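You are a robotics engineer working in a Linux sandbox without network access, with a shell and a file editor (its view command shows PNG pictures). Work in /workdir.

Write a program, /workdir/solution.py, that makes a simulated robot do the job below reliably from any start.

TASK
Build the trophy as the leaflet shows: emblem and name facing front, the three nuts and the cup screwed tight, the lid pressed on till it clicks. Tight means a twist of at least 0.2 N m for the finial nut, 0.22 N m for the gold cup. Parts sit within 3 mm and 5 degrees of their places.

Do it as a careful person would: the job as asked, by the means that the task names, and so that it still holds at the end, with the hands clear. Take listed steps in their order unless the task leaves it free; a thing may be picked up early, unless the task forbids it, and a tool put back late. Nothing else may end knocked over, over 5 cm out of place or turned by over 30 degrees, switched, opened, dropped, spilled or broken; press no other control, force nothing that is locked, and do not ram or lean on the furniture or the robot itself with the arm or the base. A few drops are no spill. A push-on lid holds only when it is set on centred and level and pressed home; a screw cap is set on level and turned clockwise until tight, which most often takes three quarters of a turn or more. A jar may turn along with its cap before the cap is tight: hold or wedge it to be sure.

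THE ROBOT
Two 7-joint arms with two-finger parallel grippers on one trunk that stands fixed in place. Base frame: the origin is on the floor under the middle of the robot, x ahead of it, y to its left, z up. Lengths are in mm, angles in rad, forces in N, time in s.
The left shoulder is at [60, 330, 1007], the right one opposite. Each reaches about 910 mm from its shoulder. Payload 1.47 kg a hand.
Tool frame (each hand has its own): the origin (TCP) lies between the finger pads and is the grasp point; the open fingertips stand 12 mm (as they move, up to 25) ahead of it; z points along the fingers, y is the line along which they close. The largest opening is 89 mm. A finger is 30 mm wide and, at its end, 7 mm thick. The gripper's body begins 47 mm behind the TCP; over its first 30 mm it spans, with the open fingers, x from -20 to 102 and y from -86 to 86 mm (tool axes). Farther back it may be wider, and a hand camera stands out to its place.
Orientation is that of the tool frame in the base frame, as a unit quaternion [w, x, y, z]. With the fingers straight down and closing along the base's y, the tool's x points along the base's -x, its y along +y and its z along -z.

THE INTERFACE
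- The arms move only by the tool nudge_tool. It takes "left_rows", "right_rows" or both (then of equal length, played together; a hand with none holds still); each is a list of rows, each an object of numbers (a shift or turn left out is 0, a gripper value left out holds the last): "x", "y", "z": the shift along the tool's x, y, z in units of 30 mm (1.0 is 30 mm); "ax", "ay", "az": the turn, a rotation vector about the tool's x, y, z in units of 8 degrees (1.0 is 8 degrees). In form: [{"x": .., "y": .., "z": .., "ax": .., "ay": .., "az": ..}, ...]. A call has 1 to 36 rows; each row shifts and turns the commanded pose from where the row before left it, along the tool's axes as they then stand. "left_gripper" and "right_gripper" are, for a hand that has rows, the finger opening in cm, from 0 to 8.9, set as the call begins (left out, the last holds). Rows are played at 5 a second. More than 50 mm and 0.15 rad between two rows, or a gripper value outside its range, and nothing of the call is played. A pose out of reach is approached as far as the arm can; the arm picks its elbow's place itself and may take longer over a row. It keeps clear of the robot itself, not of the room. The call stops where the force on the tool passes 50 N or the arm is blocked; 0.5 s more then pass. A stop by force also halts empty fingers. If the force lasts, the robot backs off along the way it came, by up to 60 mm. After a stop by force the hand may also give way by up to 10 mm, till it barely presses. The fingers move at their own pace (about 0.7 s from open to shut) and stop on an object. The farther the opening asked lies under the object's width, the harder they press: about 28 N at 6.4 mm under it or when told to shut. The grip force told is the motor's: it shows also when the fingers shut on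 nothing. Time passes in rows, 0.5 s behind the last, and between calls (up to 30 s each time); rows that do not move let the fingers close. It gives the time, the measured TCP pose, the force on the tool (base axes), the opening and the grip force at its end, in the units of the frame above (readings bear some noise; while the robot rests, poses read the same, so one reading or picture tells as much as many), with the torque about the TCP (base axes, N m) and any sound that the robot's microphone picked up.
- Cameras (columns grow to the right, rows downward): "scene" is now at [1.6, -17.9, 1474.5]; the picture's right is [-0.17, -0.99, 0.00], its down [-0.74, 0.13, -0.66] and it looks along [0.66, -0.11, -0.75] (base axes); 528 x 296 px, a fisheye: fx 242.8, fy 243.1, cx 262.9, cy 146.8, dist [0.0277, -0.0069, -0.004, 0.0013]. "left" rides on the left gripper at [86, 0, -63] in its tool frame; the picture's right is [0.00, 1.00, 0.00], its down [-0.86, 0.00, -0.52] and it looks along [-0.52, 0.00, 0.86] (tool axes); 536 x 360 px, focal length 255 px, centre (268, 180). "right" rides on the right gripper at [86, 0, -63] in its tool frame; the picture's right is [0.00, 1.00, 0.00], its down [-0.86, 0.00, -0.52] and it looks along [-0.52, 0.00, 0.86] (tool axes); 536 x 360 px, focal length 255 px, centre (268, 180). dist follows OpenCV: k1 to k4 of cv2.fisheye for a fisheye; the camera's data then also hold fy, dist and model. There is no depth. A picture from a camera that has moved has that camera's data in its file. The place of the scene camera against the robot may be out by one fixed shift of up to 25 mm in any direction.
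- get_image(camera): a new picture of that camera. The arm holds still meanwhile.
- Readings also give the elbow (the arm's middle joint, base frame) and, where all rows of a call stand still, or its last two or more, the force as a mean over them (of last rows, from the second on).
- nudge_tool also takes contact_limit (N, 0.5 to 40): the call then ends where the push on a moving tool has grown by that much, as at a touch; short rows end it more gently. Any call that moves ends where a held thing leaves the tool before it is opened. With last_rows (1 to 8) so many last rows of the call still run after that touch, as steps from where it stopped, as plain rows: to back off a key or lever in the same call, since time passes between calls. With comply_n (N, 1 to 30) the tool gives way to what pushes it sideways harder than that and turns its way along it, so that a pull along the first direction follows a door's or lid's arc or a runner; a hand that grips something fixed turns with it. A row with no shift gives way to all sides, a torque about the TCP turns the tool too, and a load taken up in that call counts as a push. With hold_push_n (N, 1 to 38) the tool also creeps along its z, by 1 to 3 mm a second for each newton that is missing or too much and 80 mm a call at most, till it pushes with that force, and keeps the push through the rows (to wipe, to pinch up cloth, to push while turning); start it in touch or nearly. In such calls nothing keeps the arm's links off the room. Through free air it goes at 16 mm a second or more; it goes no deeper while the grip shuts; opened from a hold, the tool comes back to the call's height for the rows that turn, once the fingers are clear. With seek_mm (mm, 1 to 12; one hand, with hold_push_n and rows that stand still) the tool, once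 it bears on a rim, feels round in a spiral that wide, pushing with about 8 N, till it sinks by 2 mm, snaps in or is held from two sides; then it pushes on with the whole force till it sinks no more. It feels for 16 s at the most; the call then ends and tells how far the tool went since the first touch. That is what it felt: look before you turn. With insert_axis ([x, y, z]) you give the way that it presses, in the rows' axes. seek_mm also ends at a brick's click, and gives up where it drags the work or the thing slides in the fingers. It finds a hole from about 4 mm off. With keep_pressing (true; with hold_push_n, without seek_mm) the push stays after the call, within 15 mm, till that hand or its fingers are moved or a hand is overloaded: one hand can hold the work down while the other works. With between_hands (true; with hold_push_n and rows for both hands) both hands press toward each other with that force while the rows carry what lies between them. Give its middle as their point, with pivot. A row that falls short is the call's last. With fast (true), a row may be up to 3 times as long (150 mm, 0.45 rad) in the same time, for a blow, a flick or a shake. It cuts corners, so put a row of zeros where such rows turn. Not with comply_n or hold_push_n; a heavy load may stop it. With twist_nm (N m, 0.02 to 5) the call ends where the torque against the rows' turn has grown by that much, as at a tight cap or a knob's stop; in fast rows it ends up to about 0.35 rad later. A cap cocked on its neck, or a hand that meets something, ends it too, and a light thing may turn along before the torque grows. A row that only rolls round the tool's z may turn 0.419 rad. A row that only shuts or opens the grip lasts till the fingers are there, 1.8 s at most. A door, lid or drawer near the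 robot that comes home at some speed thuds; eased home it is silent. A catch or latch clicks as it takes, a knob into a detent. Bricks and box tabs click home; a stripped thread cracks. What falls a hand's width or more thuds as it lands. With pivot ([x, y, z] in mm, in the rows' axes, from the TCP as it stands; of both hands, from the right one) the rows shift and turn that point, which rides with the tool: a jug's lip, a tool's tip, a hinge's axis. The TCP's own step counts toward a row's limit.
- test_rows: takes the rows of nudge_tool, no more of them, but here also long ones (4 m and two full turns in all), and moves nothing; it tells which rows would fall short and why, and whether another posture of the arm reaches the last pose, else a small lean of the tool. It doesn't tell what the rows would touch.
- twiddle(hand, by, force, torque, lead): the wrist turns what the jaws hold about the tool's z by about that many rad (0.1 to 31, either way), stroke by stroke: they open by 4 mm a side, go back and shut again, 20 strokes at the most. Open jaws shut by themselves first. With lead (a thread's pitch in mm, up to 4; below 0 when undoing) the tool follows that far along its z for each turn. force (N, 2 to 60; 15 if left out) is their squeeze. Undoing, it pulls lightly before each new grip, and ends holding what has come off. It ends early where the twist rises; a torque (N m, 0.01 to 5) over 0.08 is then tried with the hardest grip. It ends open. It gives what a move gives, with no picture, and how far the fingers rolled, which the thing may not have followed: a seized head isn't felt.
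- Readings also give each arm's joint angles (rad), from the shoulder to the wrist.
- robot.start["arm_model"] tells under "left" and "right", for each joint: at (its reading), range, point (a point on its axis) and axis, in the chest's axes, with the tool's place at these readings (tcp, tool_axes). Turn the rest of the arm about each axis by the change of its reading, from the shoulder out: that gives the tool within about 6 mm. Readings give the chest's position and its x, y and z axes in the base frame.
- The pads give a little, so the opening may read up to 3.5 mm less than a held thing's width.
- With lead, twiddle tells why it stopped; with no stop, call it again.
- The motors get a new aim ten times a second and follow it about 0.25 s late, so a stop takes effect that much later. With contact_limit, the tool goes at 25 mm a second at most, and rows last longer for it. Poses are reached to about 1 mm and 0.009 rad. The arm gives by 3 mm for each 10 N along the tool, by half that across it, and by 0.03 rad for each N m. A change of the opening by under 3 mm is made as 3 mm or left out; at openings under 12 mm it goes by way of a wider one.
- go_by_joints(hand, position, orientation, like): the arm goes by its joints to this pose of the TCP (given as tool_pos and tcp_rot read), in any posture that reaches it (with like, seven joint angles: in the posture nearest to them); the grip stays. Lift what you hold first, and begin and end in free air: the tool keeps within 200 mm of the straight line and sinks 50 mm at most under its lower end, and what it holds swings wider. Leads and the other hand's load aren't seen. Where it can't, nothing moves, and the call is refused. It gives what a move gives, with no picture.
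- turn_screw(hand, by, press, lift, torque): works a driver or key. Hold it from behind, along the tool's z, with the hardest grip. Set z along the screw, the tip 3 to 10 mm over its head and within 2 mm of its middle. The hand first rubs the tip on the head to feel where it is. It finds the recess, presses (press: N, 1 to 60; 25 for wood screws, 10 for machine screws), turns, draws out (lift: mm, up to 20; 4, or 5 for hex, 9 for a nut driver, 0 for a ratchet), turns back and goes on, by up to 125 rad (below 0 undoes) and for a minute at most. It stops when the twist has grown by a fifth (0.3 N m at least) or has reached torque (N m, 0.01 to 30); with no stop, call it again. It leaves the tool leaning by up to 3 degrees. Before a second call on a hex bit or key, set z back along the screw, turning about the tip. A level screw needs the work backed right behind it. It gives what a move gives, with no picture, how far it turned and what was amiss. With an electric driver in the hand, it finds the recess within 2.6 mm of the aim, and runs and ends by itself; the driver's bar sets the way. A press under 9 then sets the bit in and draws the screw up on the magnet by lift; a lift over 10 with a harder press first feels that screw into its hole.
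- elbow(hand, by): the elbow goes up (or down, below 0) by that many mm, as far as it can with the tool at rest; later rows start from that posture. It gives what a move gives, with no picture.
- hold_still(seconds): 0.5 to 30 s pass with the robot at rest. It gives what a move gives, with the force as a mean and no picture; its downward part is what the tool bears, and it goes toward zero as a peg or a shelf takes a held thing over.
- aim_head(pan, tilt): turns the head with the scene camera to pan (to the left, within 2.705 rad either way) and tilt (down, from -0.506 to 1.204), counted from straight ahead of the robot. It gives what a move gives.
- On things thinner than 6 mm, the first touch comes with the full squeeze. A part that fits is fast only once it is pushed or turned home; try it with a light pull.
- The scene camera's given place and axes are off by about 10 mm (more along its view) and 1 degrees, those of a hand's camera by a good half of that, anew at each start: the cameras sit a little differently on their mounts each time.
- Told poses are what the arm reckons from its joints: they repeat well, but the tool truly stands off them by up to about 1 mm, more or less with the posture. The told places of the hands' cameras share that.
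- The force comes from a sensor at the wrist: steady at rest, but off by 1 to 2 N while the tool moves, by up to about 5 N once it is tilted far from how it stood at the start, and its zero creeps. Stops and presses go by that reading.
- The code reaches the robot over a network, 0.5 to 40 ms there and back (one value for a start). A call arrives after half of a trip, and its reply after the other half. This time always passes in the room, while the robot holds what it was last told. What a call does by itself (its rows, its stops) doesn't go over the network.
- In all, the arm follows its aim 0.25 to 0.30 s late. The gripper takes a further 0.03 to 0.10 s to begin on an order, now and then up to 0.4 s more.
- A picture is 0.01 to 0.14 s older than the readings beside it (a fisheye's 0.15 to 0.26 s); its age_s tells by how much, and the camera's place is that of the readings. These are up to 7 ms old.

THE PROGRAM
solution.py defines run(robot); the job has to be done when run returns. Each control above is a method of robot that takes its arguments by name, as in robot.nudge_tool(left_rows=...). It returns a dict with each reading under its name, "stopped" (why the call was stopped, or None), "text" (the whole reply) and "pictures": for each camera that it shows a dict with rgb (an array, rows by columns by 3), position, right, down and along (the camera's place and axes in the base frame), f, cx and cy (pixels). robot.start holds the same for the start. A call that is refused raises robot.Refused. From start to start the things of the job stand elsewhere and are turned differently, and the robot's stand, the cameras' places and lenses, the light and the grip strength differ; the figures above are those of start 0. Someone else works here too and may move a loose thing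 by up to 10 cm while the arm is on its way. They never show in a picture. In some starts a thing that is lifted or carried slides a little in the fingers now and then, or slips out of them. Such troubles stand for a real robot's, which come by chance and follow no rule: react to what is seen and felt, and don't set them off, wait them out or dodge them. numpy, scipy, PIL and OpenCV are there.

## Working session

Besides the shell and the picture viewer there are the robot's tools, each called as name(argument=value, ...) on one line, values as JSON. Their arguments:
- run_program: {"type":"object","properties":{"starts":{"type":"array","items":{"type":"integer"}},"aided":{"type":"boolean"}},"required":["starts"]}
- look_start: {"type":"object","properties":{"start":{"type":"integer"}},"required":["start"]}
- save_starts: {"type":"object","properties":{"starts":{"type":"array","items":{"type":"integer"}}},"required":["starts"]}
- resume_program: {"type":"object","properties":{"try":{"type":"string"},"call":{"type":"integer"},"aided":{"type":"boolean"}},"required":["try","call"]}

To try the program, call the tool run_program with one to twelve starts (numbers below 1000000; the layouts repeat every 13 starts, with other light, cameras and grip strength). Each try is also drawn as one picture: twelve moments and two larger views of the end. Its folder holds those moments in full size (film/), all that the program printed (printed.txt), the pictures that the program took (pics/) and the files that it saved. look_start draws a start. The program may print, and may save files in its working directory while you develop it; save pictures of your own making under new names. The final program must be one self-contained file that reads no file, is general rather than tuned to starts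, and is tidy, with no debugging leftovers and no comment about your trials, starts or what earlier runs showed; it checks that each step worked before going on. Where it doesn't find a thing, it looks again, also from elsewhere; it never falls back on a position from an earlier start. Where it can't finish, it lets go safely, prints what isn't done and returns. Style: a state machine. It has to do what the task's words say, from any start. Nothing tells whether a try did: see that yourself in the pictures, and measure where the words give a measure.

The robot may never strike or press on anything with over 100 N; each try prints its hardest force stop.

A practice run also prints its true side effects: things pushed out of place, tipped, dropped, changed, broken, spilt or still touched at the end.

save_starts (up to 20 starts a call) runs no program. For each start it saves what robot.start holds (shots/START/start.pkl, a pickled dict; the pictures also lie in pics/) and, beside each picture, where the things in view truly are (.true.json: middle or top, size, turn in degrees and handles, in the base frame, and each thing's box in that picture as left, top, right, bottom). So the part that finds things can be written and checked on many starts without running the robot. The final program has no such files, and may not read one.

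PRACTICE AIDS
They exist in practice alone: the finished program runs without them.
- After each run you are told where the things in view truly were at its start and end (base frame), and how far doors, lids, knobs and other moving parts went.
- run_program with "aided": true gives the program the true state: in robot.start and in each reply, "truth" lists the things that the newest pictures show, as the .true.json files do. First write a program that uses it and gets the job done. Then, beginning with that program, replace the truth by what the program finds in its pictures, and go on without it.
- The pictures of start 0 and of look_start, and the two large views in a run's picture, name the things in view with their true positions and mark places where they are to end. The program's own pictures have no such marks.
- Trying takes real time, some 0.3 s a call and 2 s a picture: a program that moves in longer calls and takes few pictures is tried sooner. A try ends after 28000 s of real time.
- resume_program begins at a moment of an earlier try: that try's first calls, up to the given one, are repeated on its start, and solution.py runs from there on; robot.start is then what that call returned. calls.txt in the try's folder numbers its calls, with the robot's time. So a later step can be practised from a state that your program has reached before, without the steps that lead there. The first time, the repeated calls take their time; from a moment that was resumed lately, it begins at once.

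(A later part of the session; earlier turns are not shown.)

```bash
cd /workdir; cat src/c_vision.py
```

```text
# ---------------------------------------------------------------- vision

def fingertip(opening):
    """How far the fingertips stand ahead of the TCP: they swing on a parallel linkage."""
    return math.sqrt(55 ** 2 - (opening / 2 - 9) ** 2) - 30


class Mount:
    """The correction to a hand camera's told place, in the camera's own axes."""

    def __init__(self):
        self.pose, self.known = Pose(), False


class View:
    """A hand camera's picture, with the channels in which the parts' edges show."""

    def __init__(self, picture, mount, tool, opening):
        u, _, vt = np.linalg.svd(np.c_[picture['right'], picture['down'], picture['along']])
        self.told, self.mount = Pose(picture['position'], u @ vt), mount
        self.f, self.centre = picture['f'], np.array([picture['cx'], picture['cy']]) - 0.5
        self.tool, self.opening = tool, opening

        rgb = picture['rgb'].astype(np.float32)
        high, low = rgb.max(2), rgb.min(2)
        table = (high - low < 0.25 * high) & (high < 250) & (high > 0.6 * np.percentile(high, 80))
        white = np.median(rgb[table], 0) if table.sum() > 500 else np.full(3, 200, np.float32)
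        rgb = cv2.GaussianBlur(rgb * (200 / white), (0, 0), 0.6)
        r, g, b = rgb.transpose(2, 0, 1)
        light = rgb.max(2)
        yellow = (r + g) / 2 - b
        warmth = yellow / (light + 20)
        green = g - b > 1.08 * (r - b)
        self.masks = {'gold': (warmth > 0.2) & ~green, 'green': (warmth > 0.2) & green,
                      'blue': warmth < -0.14, 'dark': (light < 155) & (abs(warmth) < 0.2),
                      'print': (warmth < 0.05) & (high < 240)}
        self.coloured = self.masks['gold'] & (r - g < 0.85 * (g - b)) | self.masks['green'] | self.masks['blue']
        chroma = yellow / np.sqrt(200 * (light + 20))
        inked = ndimage.grey_closing(np.max([chroma, -1.5 * chroma, (130 - light) / 150], 0), 5)  # gold with blue print
        self.masks['inked'] = inked > 0.1
        self.channels = {'gold': chroma, 'green': chroma, 'blue': -chroma, 'dark': -light / 200, 'inked': inked}
        self.size = light.shape

    @property
    def camera(self):
        return self.told @ self.mount.pose

    def project(self, points):
        local = self.camera.inverse(points)
        return self.centre + self.f * local[..., :2] / np.maximum(local[..., 2:], 5)

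    def ray(self, pixel):
        ray = self.camera.R @ np.append((np.asarray(pixel) - self.centre) / self.f, 1)
        return ray / np.linalg.norm(ray)

    def on_level(self, pixel, z):
        """Where a pixel's ray meets the height z."""
        eye, ray = self.camera.p, self.ray(pixel)
        return eye + ray * (z - eye[2]) / min(ray[2], -0.05)

    def draw(self, solids):
        """The pixels that these convex point sets cover."""
        image = np.zeros(self.size, np.uint8)
        for points in solids:
            hull = cv2.convexHull(np.round(self.project(points) * 16).astype(np.int32))
            cv2.fillConvexPoly(image, hull, 1, shift=4)
        return image > 0

    def fingers(self):
        """The pixels that the fingers may cover."""
        m, half, tip = (1 if self.mount.known else 8), self.opening / 2, fingertip(self.opening)
        return self.draw(self.tool(np.vstack([box((-16 - m, 16 + m), (s * (half - m), s * (half + 8 + m)), [tip + m]),
                                              box((-16 - m, 16 + m), (s * (half - m), s * (half + 20 + m)), [-45])]))
                         for s in (1, -1))

    def hidden(self, covers=(), margin=1):
        """The pixels that the fingers or these solids may cover."""
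        return cv2.dilate((self.fingers() | self.draw(covers)).view(np.uint8), np.ones((2 * margin + 1,) * 2)) > 0

    def fingertips(self):
        """The two fingers' ends as a thing, to be held against the picture."""
        half = self.opening / 2
        solids = [(tint, box((-x, x), (s * (half + y0), s * (half + y1)), zs)) for s in (1, -1)
                  for tint, x, y0, y1, zs in (('dark', 14, 0, 2, (1.1, 30)), ('dark', 16.1, 2, 7, (1.8, 30)),
                                              (None, 16, 2, 13, (15, 60)), (None, 16, -1, 13, (27, 60)))]
        return Thing(Shape('fingertips', solids), self.tool @ Pose(fingertip(self.opening) * Z, turn(X, 180)))

    def sample(self, image, pixels):
        return ndimage.map_coordinates(image, [pixels[..., 1], pixels[..., 0]], order=1, mode='nearest')

    def contains(self, pixels, margin=3):
        return ((pixels > margin) & (pixels < np.array(self.size[::-1]) - 1 - margin)).all(-1)


class Edges:
    """A thing's outline in one view, each point matched to the nearest edge of its colour."""

    SHRINK = {'gold': 0.8, 'green': 0.8, 'blue': 1.2, 'dark': 0, 'inked': 0.6}  # px by which blur draws an edge inward

    def __init__(self, view, thing, hidden, span):
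        shape = thing.shape
        pieces = shape.solids + shape.holes
        hulls = [self.hull(view, thing.pose(points)) for _, points in pieces]
        eye = thing.pose.inverse(view.camera.p)
        found = []
        for i, (tint, points) in enumerate(pieces):
            is_hole = i >= len(shape.solids)
            if tint is None or (is_hole and (eye[2] - points[0, 2]) * (points[0, 2] - 0.1) < 0):
                continue
            local, normals = self.along(points, *hulls[i])
            pixels = view.project(thing.pose(local))
            seen = view.contains(pixels) & (view.sample(hidden, pixels) < 0.1)
            for j, (other, solid) in enumerate(shape.solids):
                covers = solid[:, 2].max() > points[:, 2].max() + 1 or (other == tint and not is_hole)
                if j != i and covers:
                    seen &= ~self.inside(hulls[j][1], pixels, 1.5 if other != tint else 0.5)
            shrunk = pixels[seen] - normals[seen] * (0.6 if is_hole else self.SHRINK[tint])
            offsets, strength = self.search(view, view.channels[tint], shrunk, normals[seen],
                                            min(span, 4) if is_hole else span)
            found.append((local[seen], normals[seen], pixels[seen] + offsets[:, None] * normals[seen],
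                          offsets, strength, np.full(seen.sum(), is_hole)))
        columns = map(np.concatenate, zip(*found))
        self.local, self.normals, self.pixels, self.offsets, self.strength, self.of_hole = columns
        self.weights = np.clip((self.strength - 0.015) / 0.03, 0, 1)

    @staticmethod
    def hull(view, points):
        pixels = view.project(points)
        order = cv2.convexHull(pixels.astype(np.float32), returnPoints=False, clockwise=False)[:, 0]
        return order, pixels[order]

    @staticmethod
    def along(points, order, corners):
        """Evenly spaced points on a hull, with their outward normals in the picture."""
        sides = np.roll(corners, -1, 0) - corners
        lengths = np.linalg.norm(sides, axis=1) + 1e-9
        ends = np.cumsum(lengths)
        at = np.linspace(0, ends[-1], int(np.clip(ends[-1] / 2, 12, 160)), endpoint=False)
        k = np.searchsorted(ends, at, side='right')
        share = (1 - (ends[k] - at) / lengths[k])[:, None]
        local = points[order[k]] * (1 - share) + points[np.roll(order, -1)[k]] * share
        return local, sides[k][:, ::-1] * (1, -1) / lengths[k, None]

    @staticmethod
    def inside(corners, pixels, margin):
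        sides = np.roll(corners, -1, 0) - corners
        normals = sides[:, ::-1] * (1, -1) / (np.linalg.norm(sides, axis=1)[:, None] + 1e-9)
        return (pixels @ normals.T - (corners * normals).sum(1)).max(1) < margin

    @staticmethod
    def search(view, channel, pixels, normals, span):
        """The steepest fall of the channel along each normal, to a fraction of a pixel."""
        steps = np.arange(-span - 1.5, span + 1.6, 0.5)
        profile = view.sample(channel, pixels[:, None] + normals[:, None] * steps[:, None])
        fall = ndimage.gaussian_filter1d((profile[:, :-2] - profile[:, 2:]), 1, axis=1)
        a, b, c, steps = fall[:, :-2], fall[:, 1:-1], fall[:, 2:], steps[2:-2]
        peaks = b * ((b >= a) & (b >= c))
        best = np.arange(len(pixels)), (peaks / (1 + (steps / (1.5 * span)) ** 2)).argmax(1)
        fraction = np.clip((a - c)[best] / np.minimum((a - 2 * b + c)[best], -1e-6), -1, 1)
        return steps[best[1]] + 0.25 * fraction, peaks[best]

    def response(self):
        """How much edge lies near the outline."""
        return (np.minimum(self.strength, 0.12) * np.where(self.of_hole, 3, 1)).sum()

    def agreement(self):
        """The share of the visible outline that lies on an edge, and how many points are visible."""
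        outer = ~self.of_hole
        return ((abs(self.offsets) < 1.3) & (self.weights > 0.3) & outer).sum() / max(outer.sum(), 1), outer.sum()


def freedom(x=0, y=0, z=0, rx=0, ry=0, rz=0, axes=np.eye(3)):
    """The motions that a fit may give a thing, each scaled by its likely size (mm, degrees)."""
    sizes = np.array([x, y, z, *np.radians([rx, ry, rz])])
    return (np.kron(np.eye(2), axes) * sizes)[:, sizes > 0]


def jacobian(view, points, normals, about):
    """Misfit of outline points across their edges, and its change with a twist about a point."""
    camera = view.camera
    q = camera.inverse(points)
    slope = np.c_[normals, -(normals * q[:, :2]).sum(1) / q[:, 2]] * (view.f / q[:, 2:]) @ camera.R.T
    return np.c_[slope, np.cross(points - about, slope)]


def fit(views, things, freedoms, spans=(6, 3, 2, 2), covers=(), mount=None):
    """Moves the things (and a camera's mount, if given) till their outlines lie on the views' edges.

    Returns, for each thing, the share of its outline that matches and the number of points seen.
    """
    hidden = [view.hidden(covers).astype(np.float32) for view in views]
    starts = np.cumsum([0] + [f.shape[1] for f in freedoms])
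    count = starts[-1] + (6 if mount else 0)
    mount_sizes = np.array([4, 4, 4, 0.012, 0.012, 0.012])
    moved = np.zeros(count)
    for span in (*spans, None):
        matches = [(view, i, thing, Edges(view, thing, mask, span or 2)) for view, mask in zip(views, hidden)
                   for i, thing in enumerate(things) if view.contains(view.project(thing.middle), -60)]
        if span is None:
            break
        if mount:
            matches += [(view, None, tips, Edges(view, tips, 0 * hidden[0], 1.5 * span))
                        for view, tips in ((view, view.fingertips()) for view in views)]
        for _ in range(3):
            H, g = np.eye(count), moved.copy()
            for view, i, thing, edges in matches:
                points = thing.pose(edges.local)
                misfit = ((view.project(points) - edges.pixels) * edges.normals).sum(1)
                J = np.zeros((len(misfit), count))
                if i is not None:
                    J[:, starts[i]:starts[i + 1]] = jacobian(view, points, edges.normals, thing.middle) @ freedoms[i]
                if mount:
                    J[:, -6:] = (-jacobian(view, points, edges.normals, view.camera.p)
                                 @ np.kron(np.eye(2), view.camera.R) * mount_sizes)
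                w = edges.weights / (1 + (misfit / (0.3 * span)) ** 2)
                H += J.T @ (J * w[:, None])
                g += J.T @ (w * misfit)
            step = -np.linalg.solve(H, g)
            moved += step
            for i, thing in enumerate(things):
                twist = freedoms[i] @ step[starts[i]:starts[i + 1]]
                thing.pose = thing.pose.twisted(twist[:3], twist[3:], thing.middle)
            if mount:
                twist = step[-6:] * mount_sizes
                mount.pose = mount.pose @ Pose().twisted(twist[:3], twist[3:], np.zeros(3))
    tally = np.zeros((len(things), 2))
    for _, i, _, edges in matches:
        share, seen = edges.agreement()
        tally[i] += share * seen, seen
    return [(float(good / max(seen, 1)), int(seen)) for good, seen in tally]


def on_table(thing):
    return freedom(x=5, y=5, rz=8 if thing.shape.period or thing.pose.lean > 1 else 0)


class Blob:
    """A patch of one tint in a view, to which shapes can be held."""

    def __init__(self, view, pixels, blind):
        self.view, self.pixels, self.blind = view, pixels, blind
        self.area, self.centre = self.measure(pixels)

    @staticmethod
    def measure(pixels):
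        m = cv2.moments(pixels.view(np.uint8), True)
        return m['m00'], np.array([m['m10'], m['m01']]) / max(m['m00'], 1)

    def overlap(self, thing):
        """Shared area over joint area, the ratio of the areas, and the centre of the thing's patch."""
        patch = self.view.draw(map(thing.pose, thing.shape.marks)) & ~self.blind
        area, centre = self.measure(patch)
        shared = np.count_nonzero(patch & self.pixels)
        return shared / (area + self.area - shared), area / self.area, centre

    def match(self, shape, table):
        """The shape, standing where it covers this blob best, and how well; None if it doesn't suit."""
        view, level = self.view, table + np.vstack(shape.marks)[:, 2].mean()
        whole = len(shape.marks) == len(shape.solids)
        foot = view.on_level(self.centre, level) * (1, 1, 0) + table * Z
        best, thing = 0.5 if whole else 0.3, None
        for yaw in range(-90, 90, 15) if shape.period and whole else [0]:
            trial = Thing(shape, upright(foot, yaw))
            _, ratio, centre = self.overlap(trial)
            if not 0.3 < ratio < 3.3:
                break
            trial.pose.p += view.on_level(self.centre, level) - view.on_level(centre, level)
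            overlap = self.overlap(trial)[0]
            if overlap > best:
                best, thing = overlap, trial
        if thing is None or coverage(thing, {view: self.blind}) < 0.55:
            return None
        if not whole:
            fit([view], [thing], [freedom(x=5, y=5)], spans=(8, 4) if shape is DECK else (3,))
            thing = best_turned(thing, {view: self.blind})
        (share, seen), = fit([view], [thing], [on_table(thing)], spans=(7, 4, 2))
        score = (share + (self.overlap(thing)[0] if whole else coverage(thing, {view: self.blind}))) / 2
        return (score + (not whole), thing) if seen >= 20 and score > 0.7 else None


def best_turned(thing, blinds):
    """The standing thing, turned as its edges show it; `blinds` gives the views, each with its hidden pixels."""
    hidden = {view: blind.astype(np.float32) for view, blind in blinds.items()}
    return max(all_ways_round(thing, 5),
               key=lambda trial: sum(Edges(view, trial, hidden[view], 3).response() for view in hidden))


def coverage(thing, blinds):
    """The share of the thing's visible pixels that have one of its tints."""
    tinted = visible = 0
    for view, blind in blinds.items():
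        patch = view.draw(thing.pose(points) for tint, points in thing.shape.solids if tint) & ~blind
        tinted += np.count_nonzero(patch & np.any([view.masks[tint] for tint in thing.shape.tints], 0))
        visible += np.count_nonzero(patch)
    return tinted / max(visible, 1)


def detect(view, shapes, table, covers=()):
    """What stands on the table in this view, as (score, thing), the best reading of each blob."""
    blind, found = view.hidden(covers, 3 if covers else 0), []
    for tint in {shape.tint for shape in shapes}:
        mask = cv2.morphologyEx((view.masks[tint] & ~blind).view(np.uint8), cv2.MORPH_CLOSE, np.ones((3, 3)))
        for contour in cv2.findContours(mask, cv2.RETR_EXTERNAL, cv2.CHAIN_APPROX_SIMPLE)[0]:
            if cv2.contourArea(contour) < 90:
                continue
            blob = Blob(view, (cv2.drawContours(np.zeros_like(mask), [contour], -1, 1, -1) > 0) & ~blind, blind)
            readings = filter(None, (blob.match(shape, table) for shape in shapes if shape.tint == tint))
            found += sorted(readings, key=lambda reading: -reading[0])[:1]
    return found


def gather(views, shapes, table, covers=()):
    """The things that the views show: (thing, {view: where that view alone puts it}), the surest first."""
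    groups = []
    sightings = [(score, thing, view) for view in views for score, thing in detect(view, shapes, table, covers)]
    for _, thing, view in sorted(sightings, key=lambda sighting: -sighting[0]):
        for first, places in groups:
            if first.shape is thing.shape and view not in places and flat(first.middle - thing.middle) < 24:
                places[view] = thing.middle
                break
        else:
            groups.append((thing, {view: thing.middle}))
    return groups


def calibrate(views, table):
    """Sets a hand camera's mount so that its views agree. Returns the table's height, None if they don't."""
    mount = views[0].mount
    groups = [group for group in gather(views, LAID_OUT, table) if len(group[1]) > 1 and group[0].shape in LANDMARKS]
    if len(groups) < 3:
        return None
    sights = [(view, i, view.project(p)) for i, (_, places) in enumerate(groups) for view, p in places.items()]
    middles = np.array([thing.middle for thing, _ in groups])

    def misfit(x):
        mount.pose = Pose().twisted(x[:3], x[3:6] / 300, np.zeros(3))
        points = middles + np.c_[x[6:].reshape(-1, 2), np.zeros(len(middles))]
        return np.concatenate([view.project(points[i]) - pixel for view, i, pixel in sights] + [x / 8])

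    x = least_squares(misfit, np.zeros(6 + 2 * len(groups)), loss='soft_l1').x
    misfit(x)
    things = [Thing(thing.shape, thing.pose.shifted((*shift, 0)))
              for (thing, _), shift in zip(groups, x[6:].reshape(-1, 2))]
    scores = fit(views, things, [freedom(x=5, y=5, z=3)] * len(things), spans=(5, 4, 3, 2), mount=mount)
    things = [thing for thing, (share, _) in zip(things, scores) if share > 0.65]
    if len(things) < 3:
        return None
    mount.known = True
    level = np.median([thing.pose.p[2] for thing in things])
    table = level if abs(level - table) > 4 else table
    for thing in things:
        thing.pose.p[2] = table
    fit(views, things, [freedom(x=5, y=5)] * len(things), spans=(2, 2), mount=mount)
    return table


def survey(views, shapes, table, covers=()):
    """The things on which two or more views agree, the best first; none of them overlap."""
    rated = []
    for thing, places in gather(views, shapes, table, covers):
        fit(list(places), [thing], [on_table(thing)], spans=(3, 2), covers=covers)
        (share, _), = fit(views, [thing], [on_table(thing)], spans=(2,), covers=covers)
        if share > 0.4 and len(places) > 1:
            rated.append((share + 0.05 * min(len(places), 4) + (thing.shape in (BASE, DECK)), thing))
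    things = []
    for _, thing in sorted(rated, key=lambda pair: -pair[0]):
        if all(flat(thing.middle - other.middle) > (70 if other.shape in (BASE, DECK) else 20) for other in things):
            thing.pose = upright(thing.pose.p, wrap(thing.pose.yaw, thing.shape.period or 1))
            things.append(thing)
    return things


def shows(views, thing, covers=(), least=1.15):
    """Says whether the views show the thing at its place, and sets that place right if so."""
    trial = Thing(thing.shape, thing.pose)
    (share, seen), = fit(views, [trial], [on_table(thing)], covers=covers)
    there = seen > 15 and share + coverage(trial, {view: view.hidden(covers) for view in views}) > least
    if there:
        thing.pose = trial.pose
    return there


def strays(view, zone, known):
    """Says whether the view shows something coloured in a zone of the table, other than the known solids."""
    tinted = np.any([view.masks[tint] for tint in ('gold', 'green', 'blue')], 0)
    odd = tinted & view.draw([zone]) & ~view.hidden(known, 6)
    return np.count_nonzero(cv2.erode(odd.view(np.uint8), np.ones((4, 4)))) > 40


# ---------------------------------------------------------------- finding what has fallen or been moved

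def coloured_solids(things):
    return [thing.pose(points) for thing in things for tint, points in thing.shape.solids
            if tint != 'dark' and thing.shape is not HOLDER]


def clues(views, known, points):
    """The places among these points at which the views agree on something coloured and unknown, the clearest first."""
    coloured, solids = coloured_solids(known), [solid for thing in known for solid in thing.solids]
    votes = np.zeros((2, len(points)))
    for view in views:
        pixels = view.project(points)
        inside = view.contains(pixels)
        columns, rows = np.round(pixels[inside]).astype(int).T
        votes[0, inside] += (view.coloured & ~view.hidden(coloured, 3))[rows, columns]
        votes[1, inside] += ~(view.coloured | view.hidden(solids))[rows, columns]
    likely = (votes[0] >= 2) & (votes[0] >= 3 * votes[1])
    points, weights, places = points[likely], (votes[0] - 1.5 * votes[1])[likely] ** 3, []
    while len(points):
        distances = np.linalg.norm((points - points[weights.argmax()]) * (1, 1, 0.5), axis=1)
        near = distances < 30
        places.append((weights[near].sum(), np.average(points[near], 0, weights[near])))
        points, weights = points[distances > 55], weights[distances > 55]
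    return [place for weight, place in sorted(places, key=lambda entry: -entry[0]) if weight > 40]


def blob_near(view, spot, covers):
    """The coloured patch that a view shows round a spot."""
    blind = view.hidden(covers, 2)
    mask = cv2.morphologyEx((view.coloured & ~blind).view(np.uint8), cv2.MORPH_CLOSE, np.ones((3, 3)))
    mask = cv2.morphologyEx(ndimage.binary_fill_holes(mask).view(np.uint8), cv2.MORPH_OPEN, np.ones((3, 3)))
    labels = ndimage.label(mask)[0]
    near = labels[view.draw([lathe((22, -10), (22, 10), at=spot)])]
    return Blob(view, np.isin(labels, near[near > 0]) & ~blind, blind)


def crossing(views, pixels):
    """The point that lies nearest to the rays through a pixel of each view."""
    across = [np.eye(3) - np.outer(ray, ray) for ray in map(View.ray, views, pixels)]
    return np.linalg.solve(sum(across), sum(A @ view.camera.p for A, view in zip(across, views)))


def attitudes(shape):
    leans = (0, 20) if shape is DECK else range(0, 91 if shape.reversible else 181, 30)
    for lean, roll in itertools.product(leans, range(0, 180, 45) if shape.period == 180 else [0]):
        for yaw in range(0, 360, 20) if lean % 180 else range(0, 45, 15) if shape.period == 180 else [0]:
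            yield turn(Z, yaw) @ turn(Y, lean) @ turn(Z, roll)


def plain_rests(thing, table):
    """The poses near the thing's in which it stands upright or lies flat."""
    shape, pose, (x, y, _) = thing.shape, thing.pose, thing.middle
    if pose.lean < 45:
        return [upright((x, y, level), pose.yaw) for level in [pose.p[2]] * int(thing.bottom > table + 4) + [table]]
    if shape.reversible and pose.lean > 70:
        return [laid(shape, np.array([x, y, table]), turn(Z, bearing(pose.R[:, 2])) @ turn(Y, 90))]
    return []


def examine(views, spot, shapes, known, table, least):
    """The one of these shapes, in whatever attitude, that the views show near a spot; None if none scores enough."""
    covers = coloured_solids(known)
    blobs = [blob for blob in (blob_near(view, spot, covers) for view in views) if blob.area > 60]
    if len(blobs) < 2:
        return None
    seeing = [blob.view for blob in blobs]
    centre = crossing(seeing, [blob.centre for blob in blobs])

    def centred(thing):
        seen_at = crossing(seeing, [blob.overlap(thing)[2] for blob in blobs])
        return Thing(thing.shape, thing.pose.shifted(np.clip(centre - seen_at, -20, 20)))

    def overlap(thing):
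        return np.mean([blob.overlap(thing)[0] for blob in blobs])

    def rated(thing, free):
        (share, _), = fit(views, [thing], [free], spans=(10, 7, 4, 3, 2), covers=covers)
        if thing.bottom > table + 2.5 and supports.query(thing.skin)[0].min() > 4:  # nothing floats
            thing.pose = thing.pose.shifted((table - thing.bottom) * Z)
            (share, _), = fit(views, [thing], [on_table(thing)], spans=(4, 2), covers=covers)
        return (share + overlap(thing)) / 2 - 0.03 * max(table - 2 - thing.bottom, 0), thing

    readings, supports = [], cKDTree(np.vstack([thing.skin for thing in known]))
    for shape in shapes:
        middle = np.vstack([skin(points) for points in shape.marks]).mean(0)
        trials = sorted((centred(Thing(shape, Pose(centre - R @ middle, R))) for R in attitudes(shape)), key=overlap)
        best_of_lean = {round(trial.pose.lean): trial for trial in trials[:-5]}
        readings += [rated(trial, freedom(5, 5, 5, 15, 15, 15)) for trial in [*best_of_lean.values(), *trials[-5:]]]
    score, thing = max(readings, key=lambda reading: reading[0])
    if thing.shape.reversible and thing.pose.lean > 90:
        thing = thing.flipped(X)
    for pose in plain_rests(thing, table):
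        resting = Thing(thing.shape, pose)
        if thing.shape is DECK:
            resting = best_turned(resting, {blob.view: blob.blind for blob in blobs})
        resting_score = rated(resting, on_table(resting))[0]
        if resting_score > score - 0.06:
            score, thing = resting_score, resting
    if not thing.shape.period:
        thing.pose = Pose(thing.pose.p, turn(Z, bearing(thing.pose.R[:, 2])) @ turn(Y, thing.pose.lean))
    if thing.bottom < table + 2.5:
        thing.pose = thing.pose.shifted((table - thing.bottom) * Z)
    if thing.shape.face is not None:
        thing = max(thing, thing.flipped(Z), key=lambda trial: faces_show(views, trial))
    return thing if score > least else None


def faces_show(views, thing):
    """How far the views bear out that the thing's front is where it is taken to be, and not at its back."""
    evidence = 0
    for view, (side, sign) in itertools.product(views, ((thing, 1), (thing.flipped(Z), -1))):
        face = side.pose(thing.shape.face)
        if (view.camera.p - face[0]) @ side.pose.R[:, 0] < 0:
            patch = view.draw([face]) & ~view.hidden()
            printed, plain = (np.count_nonzero(patch & view.masks[tint]) for tint in ('print', 'gold'))
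            evidence += sign * (3 * printed - plain)
    return evidence
```

```bash
cd /workdir; cat src/d_arm.py
```

```text
# ---------------------------------------------------------------- the arms

class Trouble(Exception):
    """A step went wrong, in a way that a fresh look and another try may mend."""


class Slip(Trouble):
    """The held part has left the fingers."""


def pointing(azimuth, tilt=0):
    """Tool axes: fingers down, the camera toward the azimuth, the fingertips swung toward it by the tilt."""
    return turn(Z, azimuth) @ turn(Y, -tilt) @ np.diag([1.0, -1, -1])


def azimuth_of(pose):
    return wrap(bearing(pose.R[:, 1]) + 90)


def tilt_of(R):
    return math.degrees(math.atan2(R[2, 0], -R[2, 2]))


def between(a, b, share):
    """A pose on the way from a to b; the wrist never rolls through the back, where its joint ends."""
    first, last = azimuth_of(a), azimuth_of(b)
    A, B = turn(Z, -first) @ a.R, turn(Z, -last) @ b.R
    rest = A @ Rotation.from_rotvec(share * rotvec(A.T @ B)).as_matrix()
    return Pose(a.p + share * (b.p - a.p), turn(Z, first + share * (last - first)) @ rest)


def hand_boxes(opening):
    """The hand as boxes in the tool's frame (middles, half sizes); y counts as its absolute value."""
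    half, tip = opening / 2, fingertip(opening)
    spans = np.array([[(-16, 16), (half, half + 8), (tip - 15, tip)],
                      [(-16, 16), (half, half + 14), (tip - 38, tip - 15)],
                      [(-16, 16), (half, half + 26), (tip - 52, tip - 38)],
                      [(-16, 16), (half, half + 38), (tip - 60, tip - 52)],
                      [(-15, 15), (half, half + 44), (tip - 66, tip - 60)],
                      [(-15, 15), (half, half + 50), (tip - 100, tip - 66)],
                      [(-20, 20), (-53, 53), (-77, -47)],
                      [(20, 106), (-16, 16), (-100, -47)],
                      [(-40, 40), (-53, 53), (-300, -77)]])
    return spans.mean(2), np.diff(spans, axis=2)[..., 0] / 2


def clearance(tool, opening, points):
    """The least distance from the hand to the points."""
    local = tool.inverse(points)
    local = local[(abs(local[:, :2]) < 135).all(1) & (local[:, 2] < 55)]
    local[:, 1] = abs(local[:, 1])
    middles, halves = hand_boxes(opening)
    beyond = abs(local[:, None] - middles) - halves
    distances = np.linalg.norm(np.maximum(beyond, 0), axis=2) + np.minimum(beyond.max(2), 0)
    return distances.min(initial=25)


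def underhang(R, opening):
    """How far the hand, with these axes, reaches below its TCP; behind the fingertips, with some to spare."""
    middles, halves = hand_boxes(opening)
    lows = middles[:, 0] * R[2, 0] + middles[:, 2] * R[2, 2] - middles[:, 1] * abs(R[2, 1]) - halves @ abs(R[2])
    return -min(lows[0], lows[2:].min() - 4)


class Arm:
    """One arm: its readings, the pose it was last told, its camera and what it holds."""

    POSTURE = [0, 0.2, 0, 1.7, 0, 1.2, 0]
    UPPER, FORE, SPAN = 297.6, 351.2, 638  # the two long links, and the most that the wrist gets from the shoulder

    def __init__(self, robot, name):
        self.robot, self.name, self.side = robot, name, 1 if name == 'left' else -1
        self.shoulder = np.array([60, 330 * self.side, 1007])
        self.rest = Pose((590, 520 * self.side, 1020), pointing(0))
        self.mount = Mount()
        self.load = None  # the held thing, with its pose in the tool's frame
        self.gripped = 0  # the opening on it
        self.read(robot.start)
        self.aim = self.pose

    def read(self, reply):
        w, x, y, z = reply[self.name + '_tcp_rot']
        self.pose = Pose(reply[self.name + '_tool_pos'], Rotation.from_quat([x, y, z, w]).as_matrix())
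        self.opening, self.joints = reply[self.name + '_width'], reply[self.name + '_joint angles']
        self.force, self.moment = np.array(reply[self.name + '_force']), np.array(reply[self.name + '_moment'])
        self.stopped, self.text = reply['stopped'] or '', reply['text']

    def look(self):
        return View(self.robot.get_image(camera=self.name)['pictures'][self.name], self.mount, self.pose, self.opening)

    def take(self, load):
        self.load, self.gripped = load, self.opening

    @property
    def held(self):
        return Thing(self.load.shape, self.pose @ self.load.pose)

    @property
    def contorted(self):
        return abs(self.joints[2]) > 1.1 or abs(self.joints[4]) > 2 or self.joints[5] < 0.05

    def wrist(self, pose):
        """Where the wrist stands from the shoulder, for a pose of the tool."""
        along, out = pose.R[:, 2], (pose.p - self.shoulder) * (1, 1, 0)
        across = out - (out @ along) * along
        return pose.p - 246.6 * along - 76 * across / np.linalg.norm(across) - self.shoulder

    def room(self, pose, opening, points):
        """The least distance from the hand or the wrist to the points."""
        to_wrist = np.linalg.norm(points - self.shoulder - self.wrist(pose), axis=1).min()
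        return min(clearance(pose, opening, points), to_wrist - 75)

    def radial(self, point):
        return bearing(point - self.shoulder)

    def azimuths(self, point):
        """The least and the greatest azimuth to which the wrist rolls at a point."""
        return max(self.radial(point) - 148, -167), min(self.radial(point) + 148, 167)

    def underside(self, pose):
        """The direction, square to the forearm, in which the wrist usually bends."""
        wrist = self.wrist(pose)
        span = np.linalg.norm(wrist)
        drop = math.acos(np.clip((self.FORE ** 2 + span ** 2 - self.UPPER ** 2) / (2 * self.FORE * span), -1, 1))
        drop += math.radians(12.75) - math.atan2(wrist[2], flat(wrist))
        return -math.sin(drop) * wrist * (1, 1, 0) / flat(wrist) - math.cos(drop) * Z

    def spare_bend(self, pose):
        """By how many degrees the wrist stays clear of the straight line, where it would flip."""
        return math.degrees(math.asin(np.clip(pose.R[:, 2] @ self.underside(pose), -1, 1))) - 8

    def slack(self, pose):
        """How far (mm) a pose lies inside the arm's reach."""
        least, most = self.azimuths(pose.p)
        if not least <= azimuth_of(pose) <= most:
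            return -1
        return min(self.SPAN - np.linalg.norm(self.wrist(pose)), 3 * self.spare_bend(pose))

    def within_reach(self, pose):
        """The pose, bent down and drawn toward the shoulder as far as it has to be."""
        for _ in range(2):
            axis = np.cross(pose.R[:, 2], self.underside(pose))
            pose = Pose(pose.p, turn(axis / np.linalg.norm(axis), max(-self.spare_bend(pose), 0)) @ pose.R)
        wrist = self.wrist(pose)
        excess = flat(wrist) - math.sqrt(max(self.SPAN ** 2 - wrist[2] ** 2, 0))
        return pose.shifted(-max(excess, 0) * wrist * (1, 1, 0) / flat(wrist))

    def play(self, poses, grip=None, **options):
        """Plays one row for each pose; says whether all were played."""
        if grip is not None:
            options[self.name + '_gripper'] = float(np.clip(grip, 0, 89)) / 10
        for first in range(0, len(poses), 36):
            rows = []
            for pose in poses[first:first + 36]:
                step = self.aim.inverse @ pose
                values = (*step.p / 30, *rotvec(step.R) / math.radians(8))
                rows.append(dict(zip(('x', 'y', 'z', 'ax', 'ay', 'az'), map(float, values))))
                self.aim = pose
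            self.read(self.robot.nudge_tool(**{self.name + '_rows': rows}, **options))
            if "on the row's line" in self.stopped:
                self.aim = Pose((*self.aim.p[:2], self.pose.p[2]), self.aim.R)
            elif self.stopped or 'hold_push_n' in options:
                self.aim = self.pose
            if self.load and abs(self.opening - self.gripped) > 3.5:
                raise Slip(f'the {self.load.shape.name} left the fingers')
            if self.stopped:
                return False
        return True

    def line(self, goal, step, start=None, degrees=7.5):
        """Poses from the start to the goal, at most a step (mm) and so many degrees apart."""
        start = start or self.aim
        swing = abs(azimuth_of(goal) - azimuth_of(start))
        bend = math.degrees(np.linalg.norm(rotvec(between(start, goal, 0.01).R.T @ start.R))) * 100
        count = math.ceil(max(np.linalg.norm(goal.p - start.p) / step, max(swing, bend) / degrees, 1))
        return [between(start, goal, (i + 1) / count) for i in range(count)]

    def follow(self, poses, grip=None):
        """Goes through free air."""
        rows = [row for a, b in zip([self.aim] + poses, poses) for row in self.line(b, 45, a, 8.4)]
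        played = self.play(rows, grip)
        off = np.linalg.norm(self.pose.p - self.aim.p) + 100 * np.linalg.norm(rotvec(self.aim.R.T @ self.pose.R))
        if not played or off > 12:
            raise Trouble(f'the {self.name} arm did not get where it was sent: {self.stopped or "out of reach"}')
        self.aim = between(self.aim, self.pose, 0.3)

    def move(self, goal, step=15):
        self.follow(self.line(goal, step))

    def settle(self, goal, within=0.6):
        """Goes to a pose nearby and takes out what the joints' friction leaves over."""
        self.move(goal, step=12)
        for _ in range(3):
            miss, skew = goal.p - self.pose.p, rotvec(goal.R @ self.pose.R.T)
            if flat(miss) < within and np.linalg.norm(skew) < 0.01:
                break
            self.play([self.aim.twisted(0.7 * miss, 0.5 * skew, self.aim.p)])

    def lower(self, by, force, step=2.5):
        """Goes straight down till it has gone so far or meets the force; says whether it met it."""
        return not self.play(self.line(self.aim.shifted(-by * Z), step), contact_limit=force)

    def nudge(self, by):
        self.play([self.aim.shifted(by)])

    def spin(self, degrees, sink=0, grip=None, **options):
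        """Rolls the upright hand, once its fingers are at the new opening; says whether it rolled all the way."""
        start, shares = self.aim, np.linspace(0, 1, math.ceil(abs(degrees) / 23.5) + 1)[1:]
        poses = [Pose(start.p - share * sink * Z, turn(Z, share * degrees) @ start.R) for share in shares]
        return self.play([start] * (0 if grip is None else 3) + poses, grip, **options)

        self.play([self.aim], opening)

    def twiddle(self, **options):
        self.read(self.robot.twiddle(hand=self.name, **options))
        self.aim = self.pose

    def go_by_joints(self, pose):
        x, y, z, w = map(float, Rotation.from_matrix(pose.R).as_quat())
        self.read(self.robot.go_by_joints(hand=self.name, position=pose.p.tolist(), orientation=[w, x, y, z],
                                          like=self.POSTURE))
        self.aim = self.pose
```

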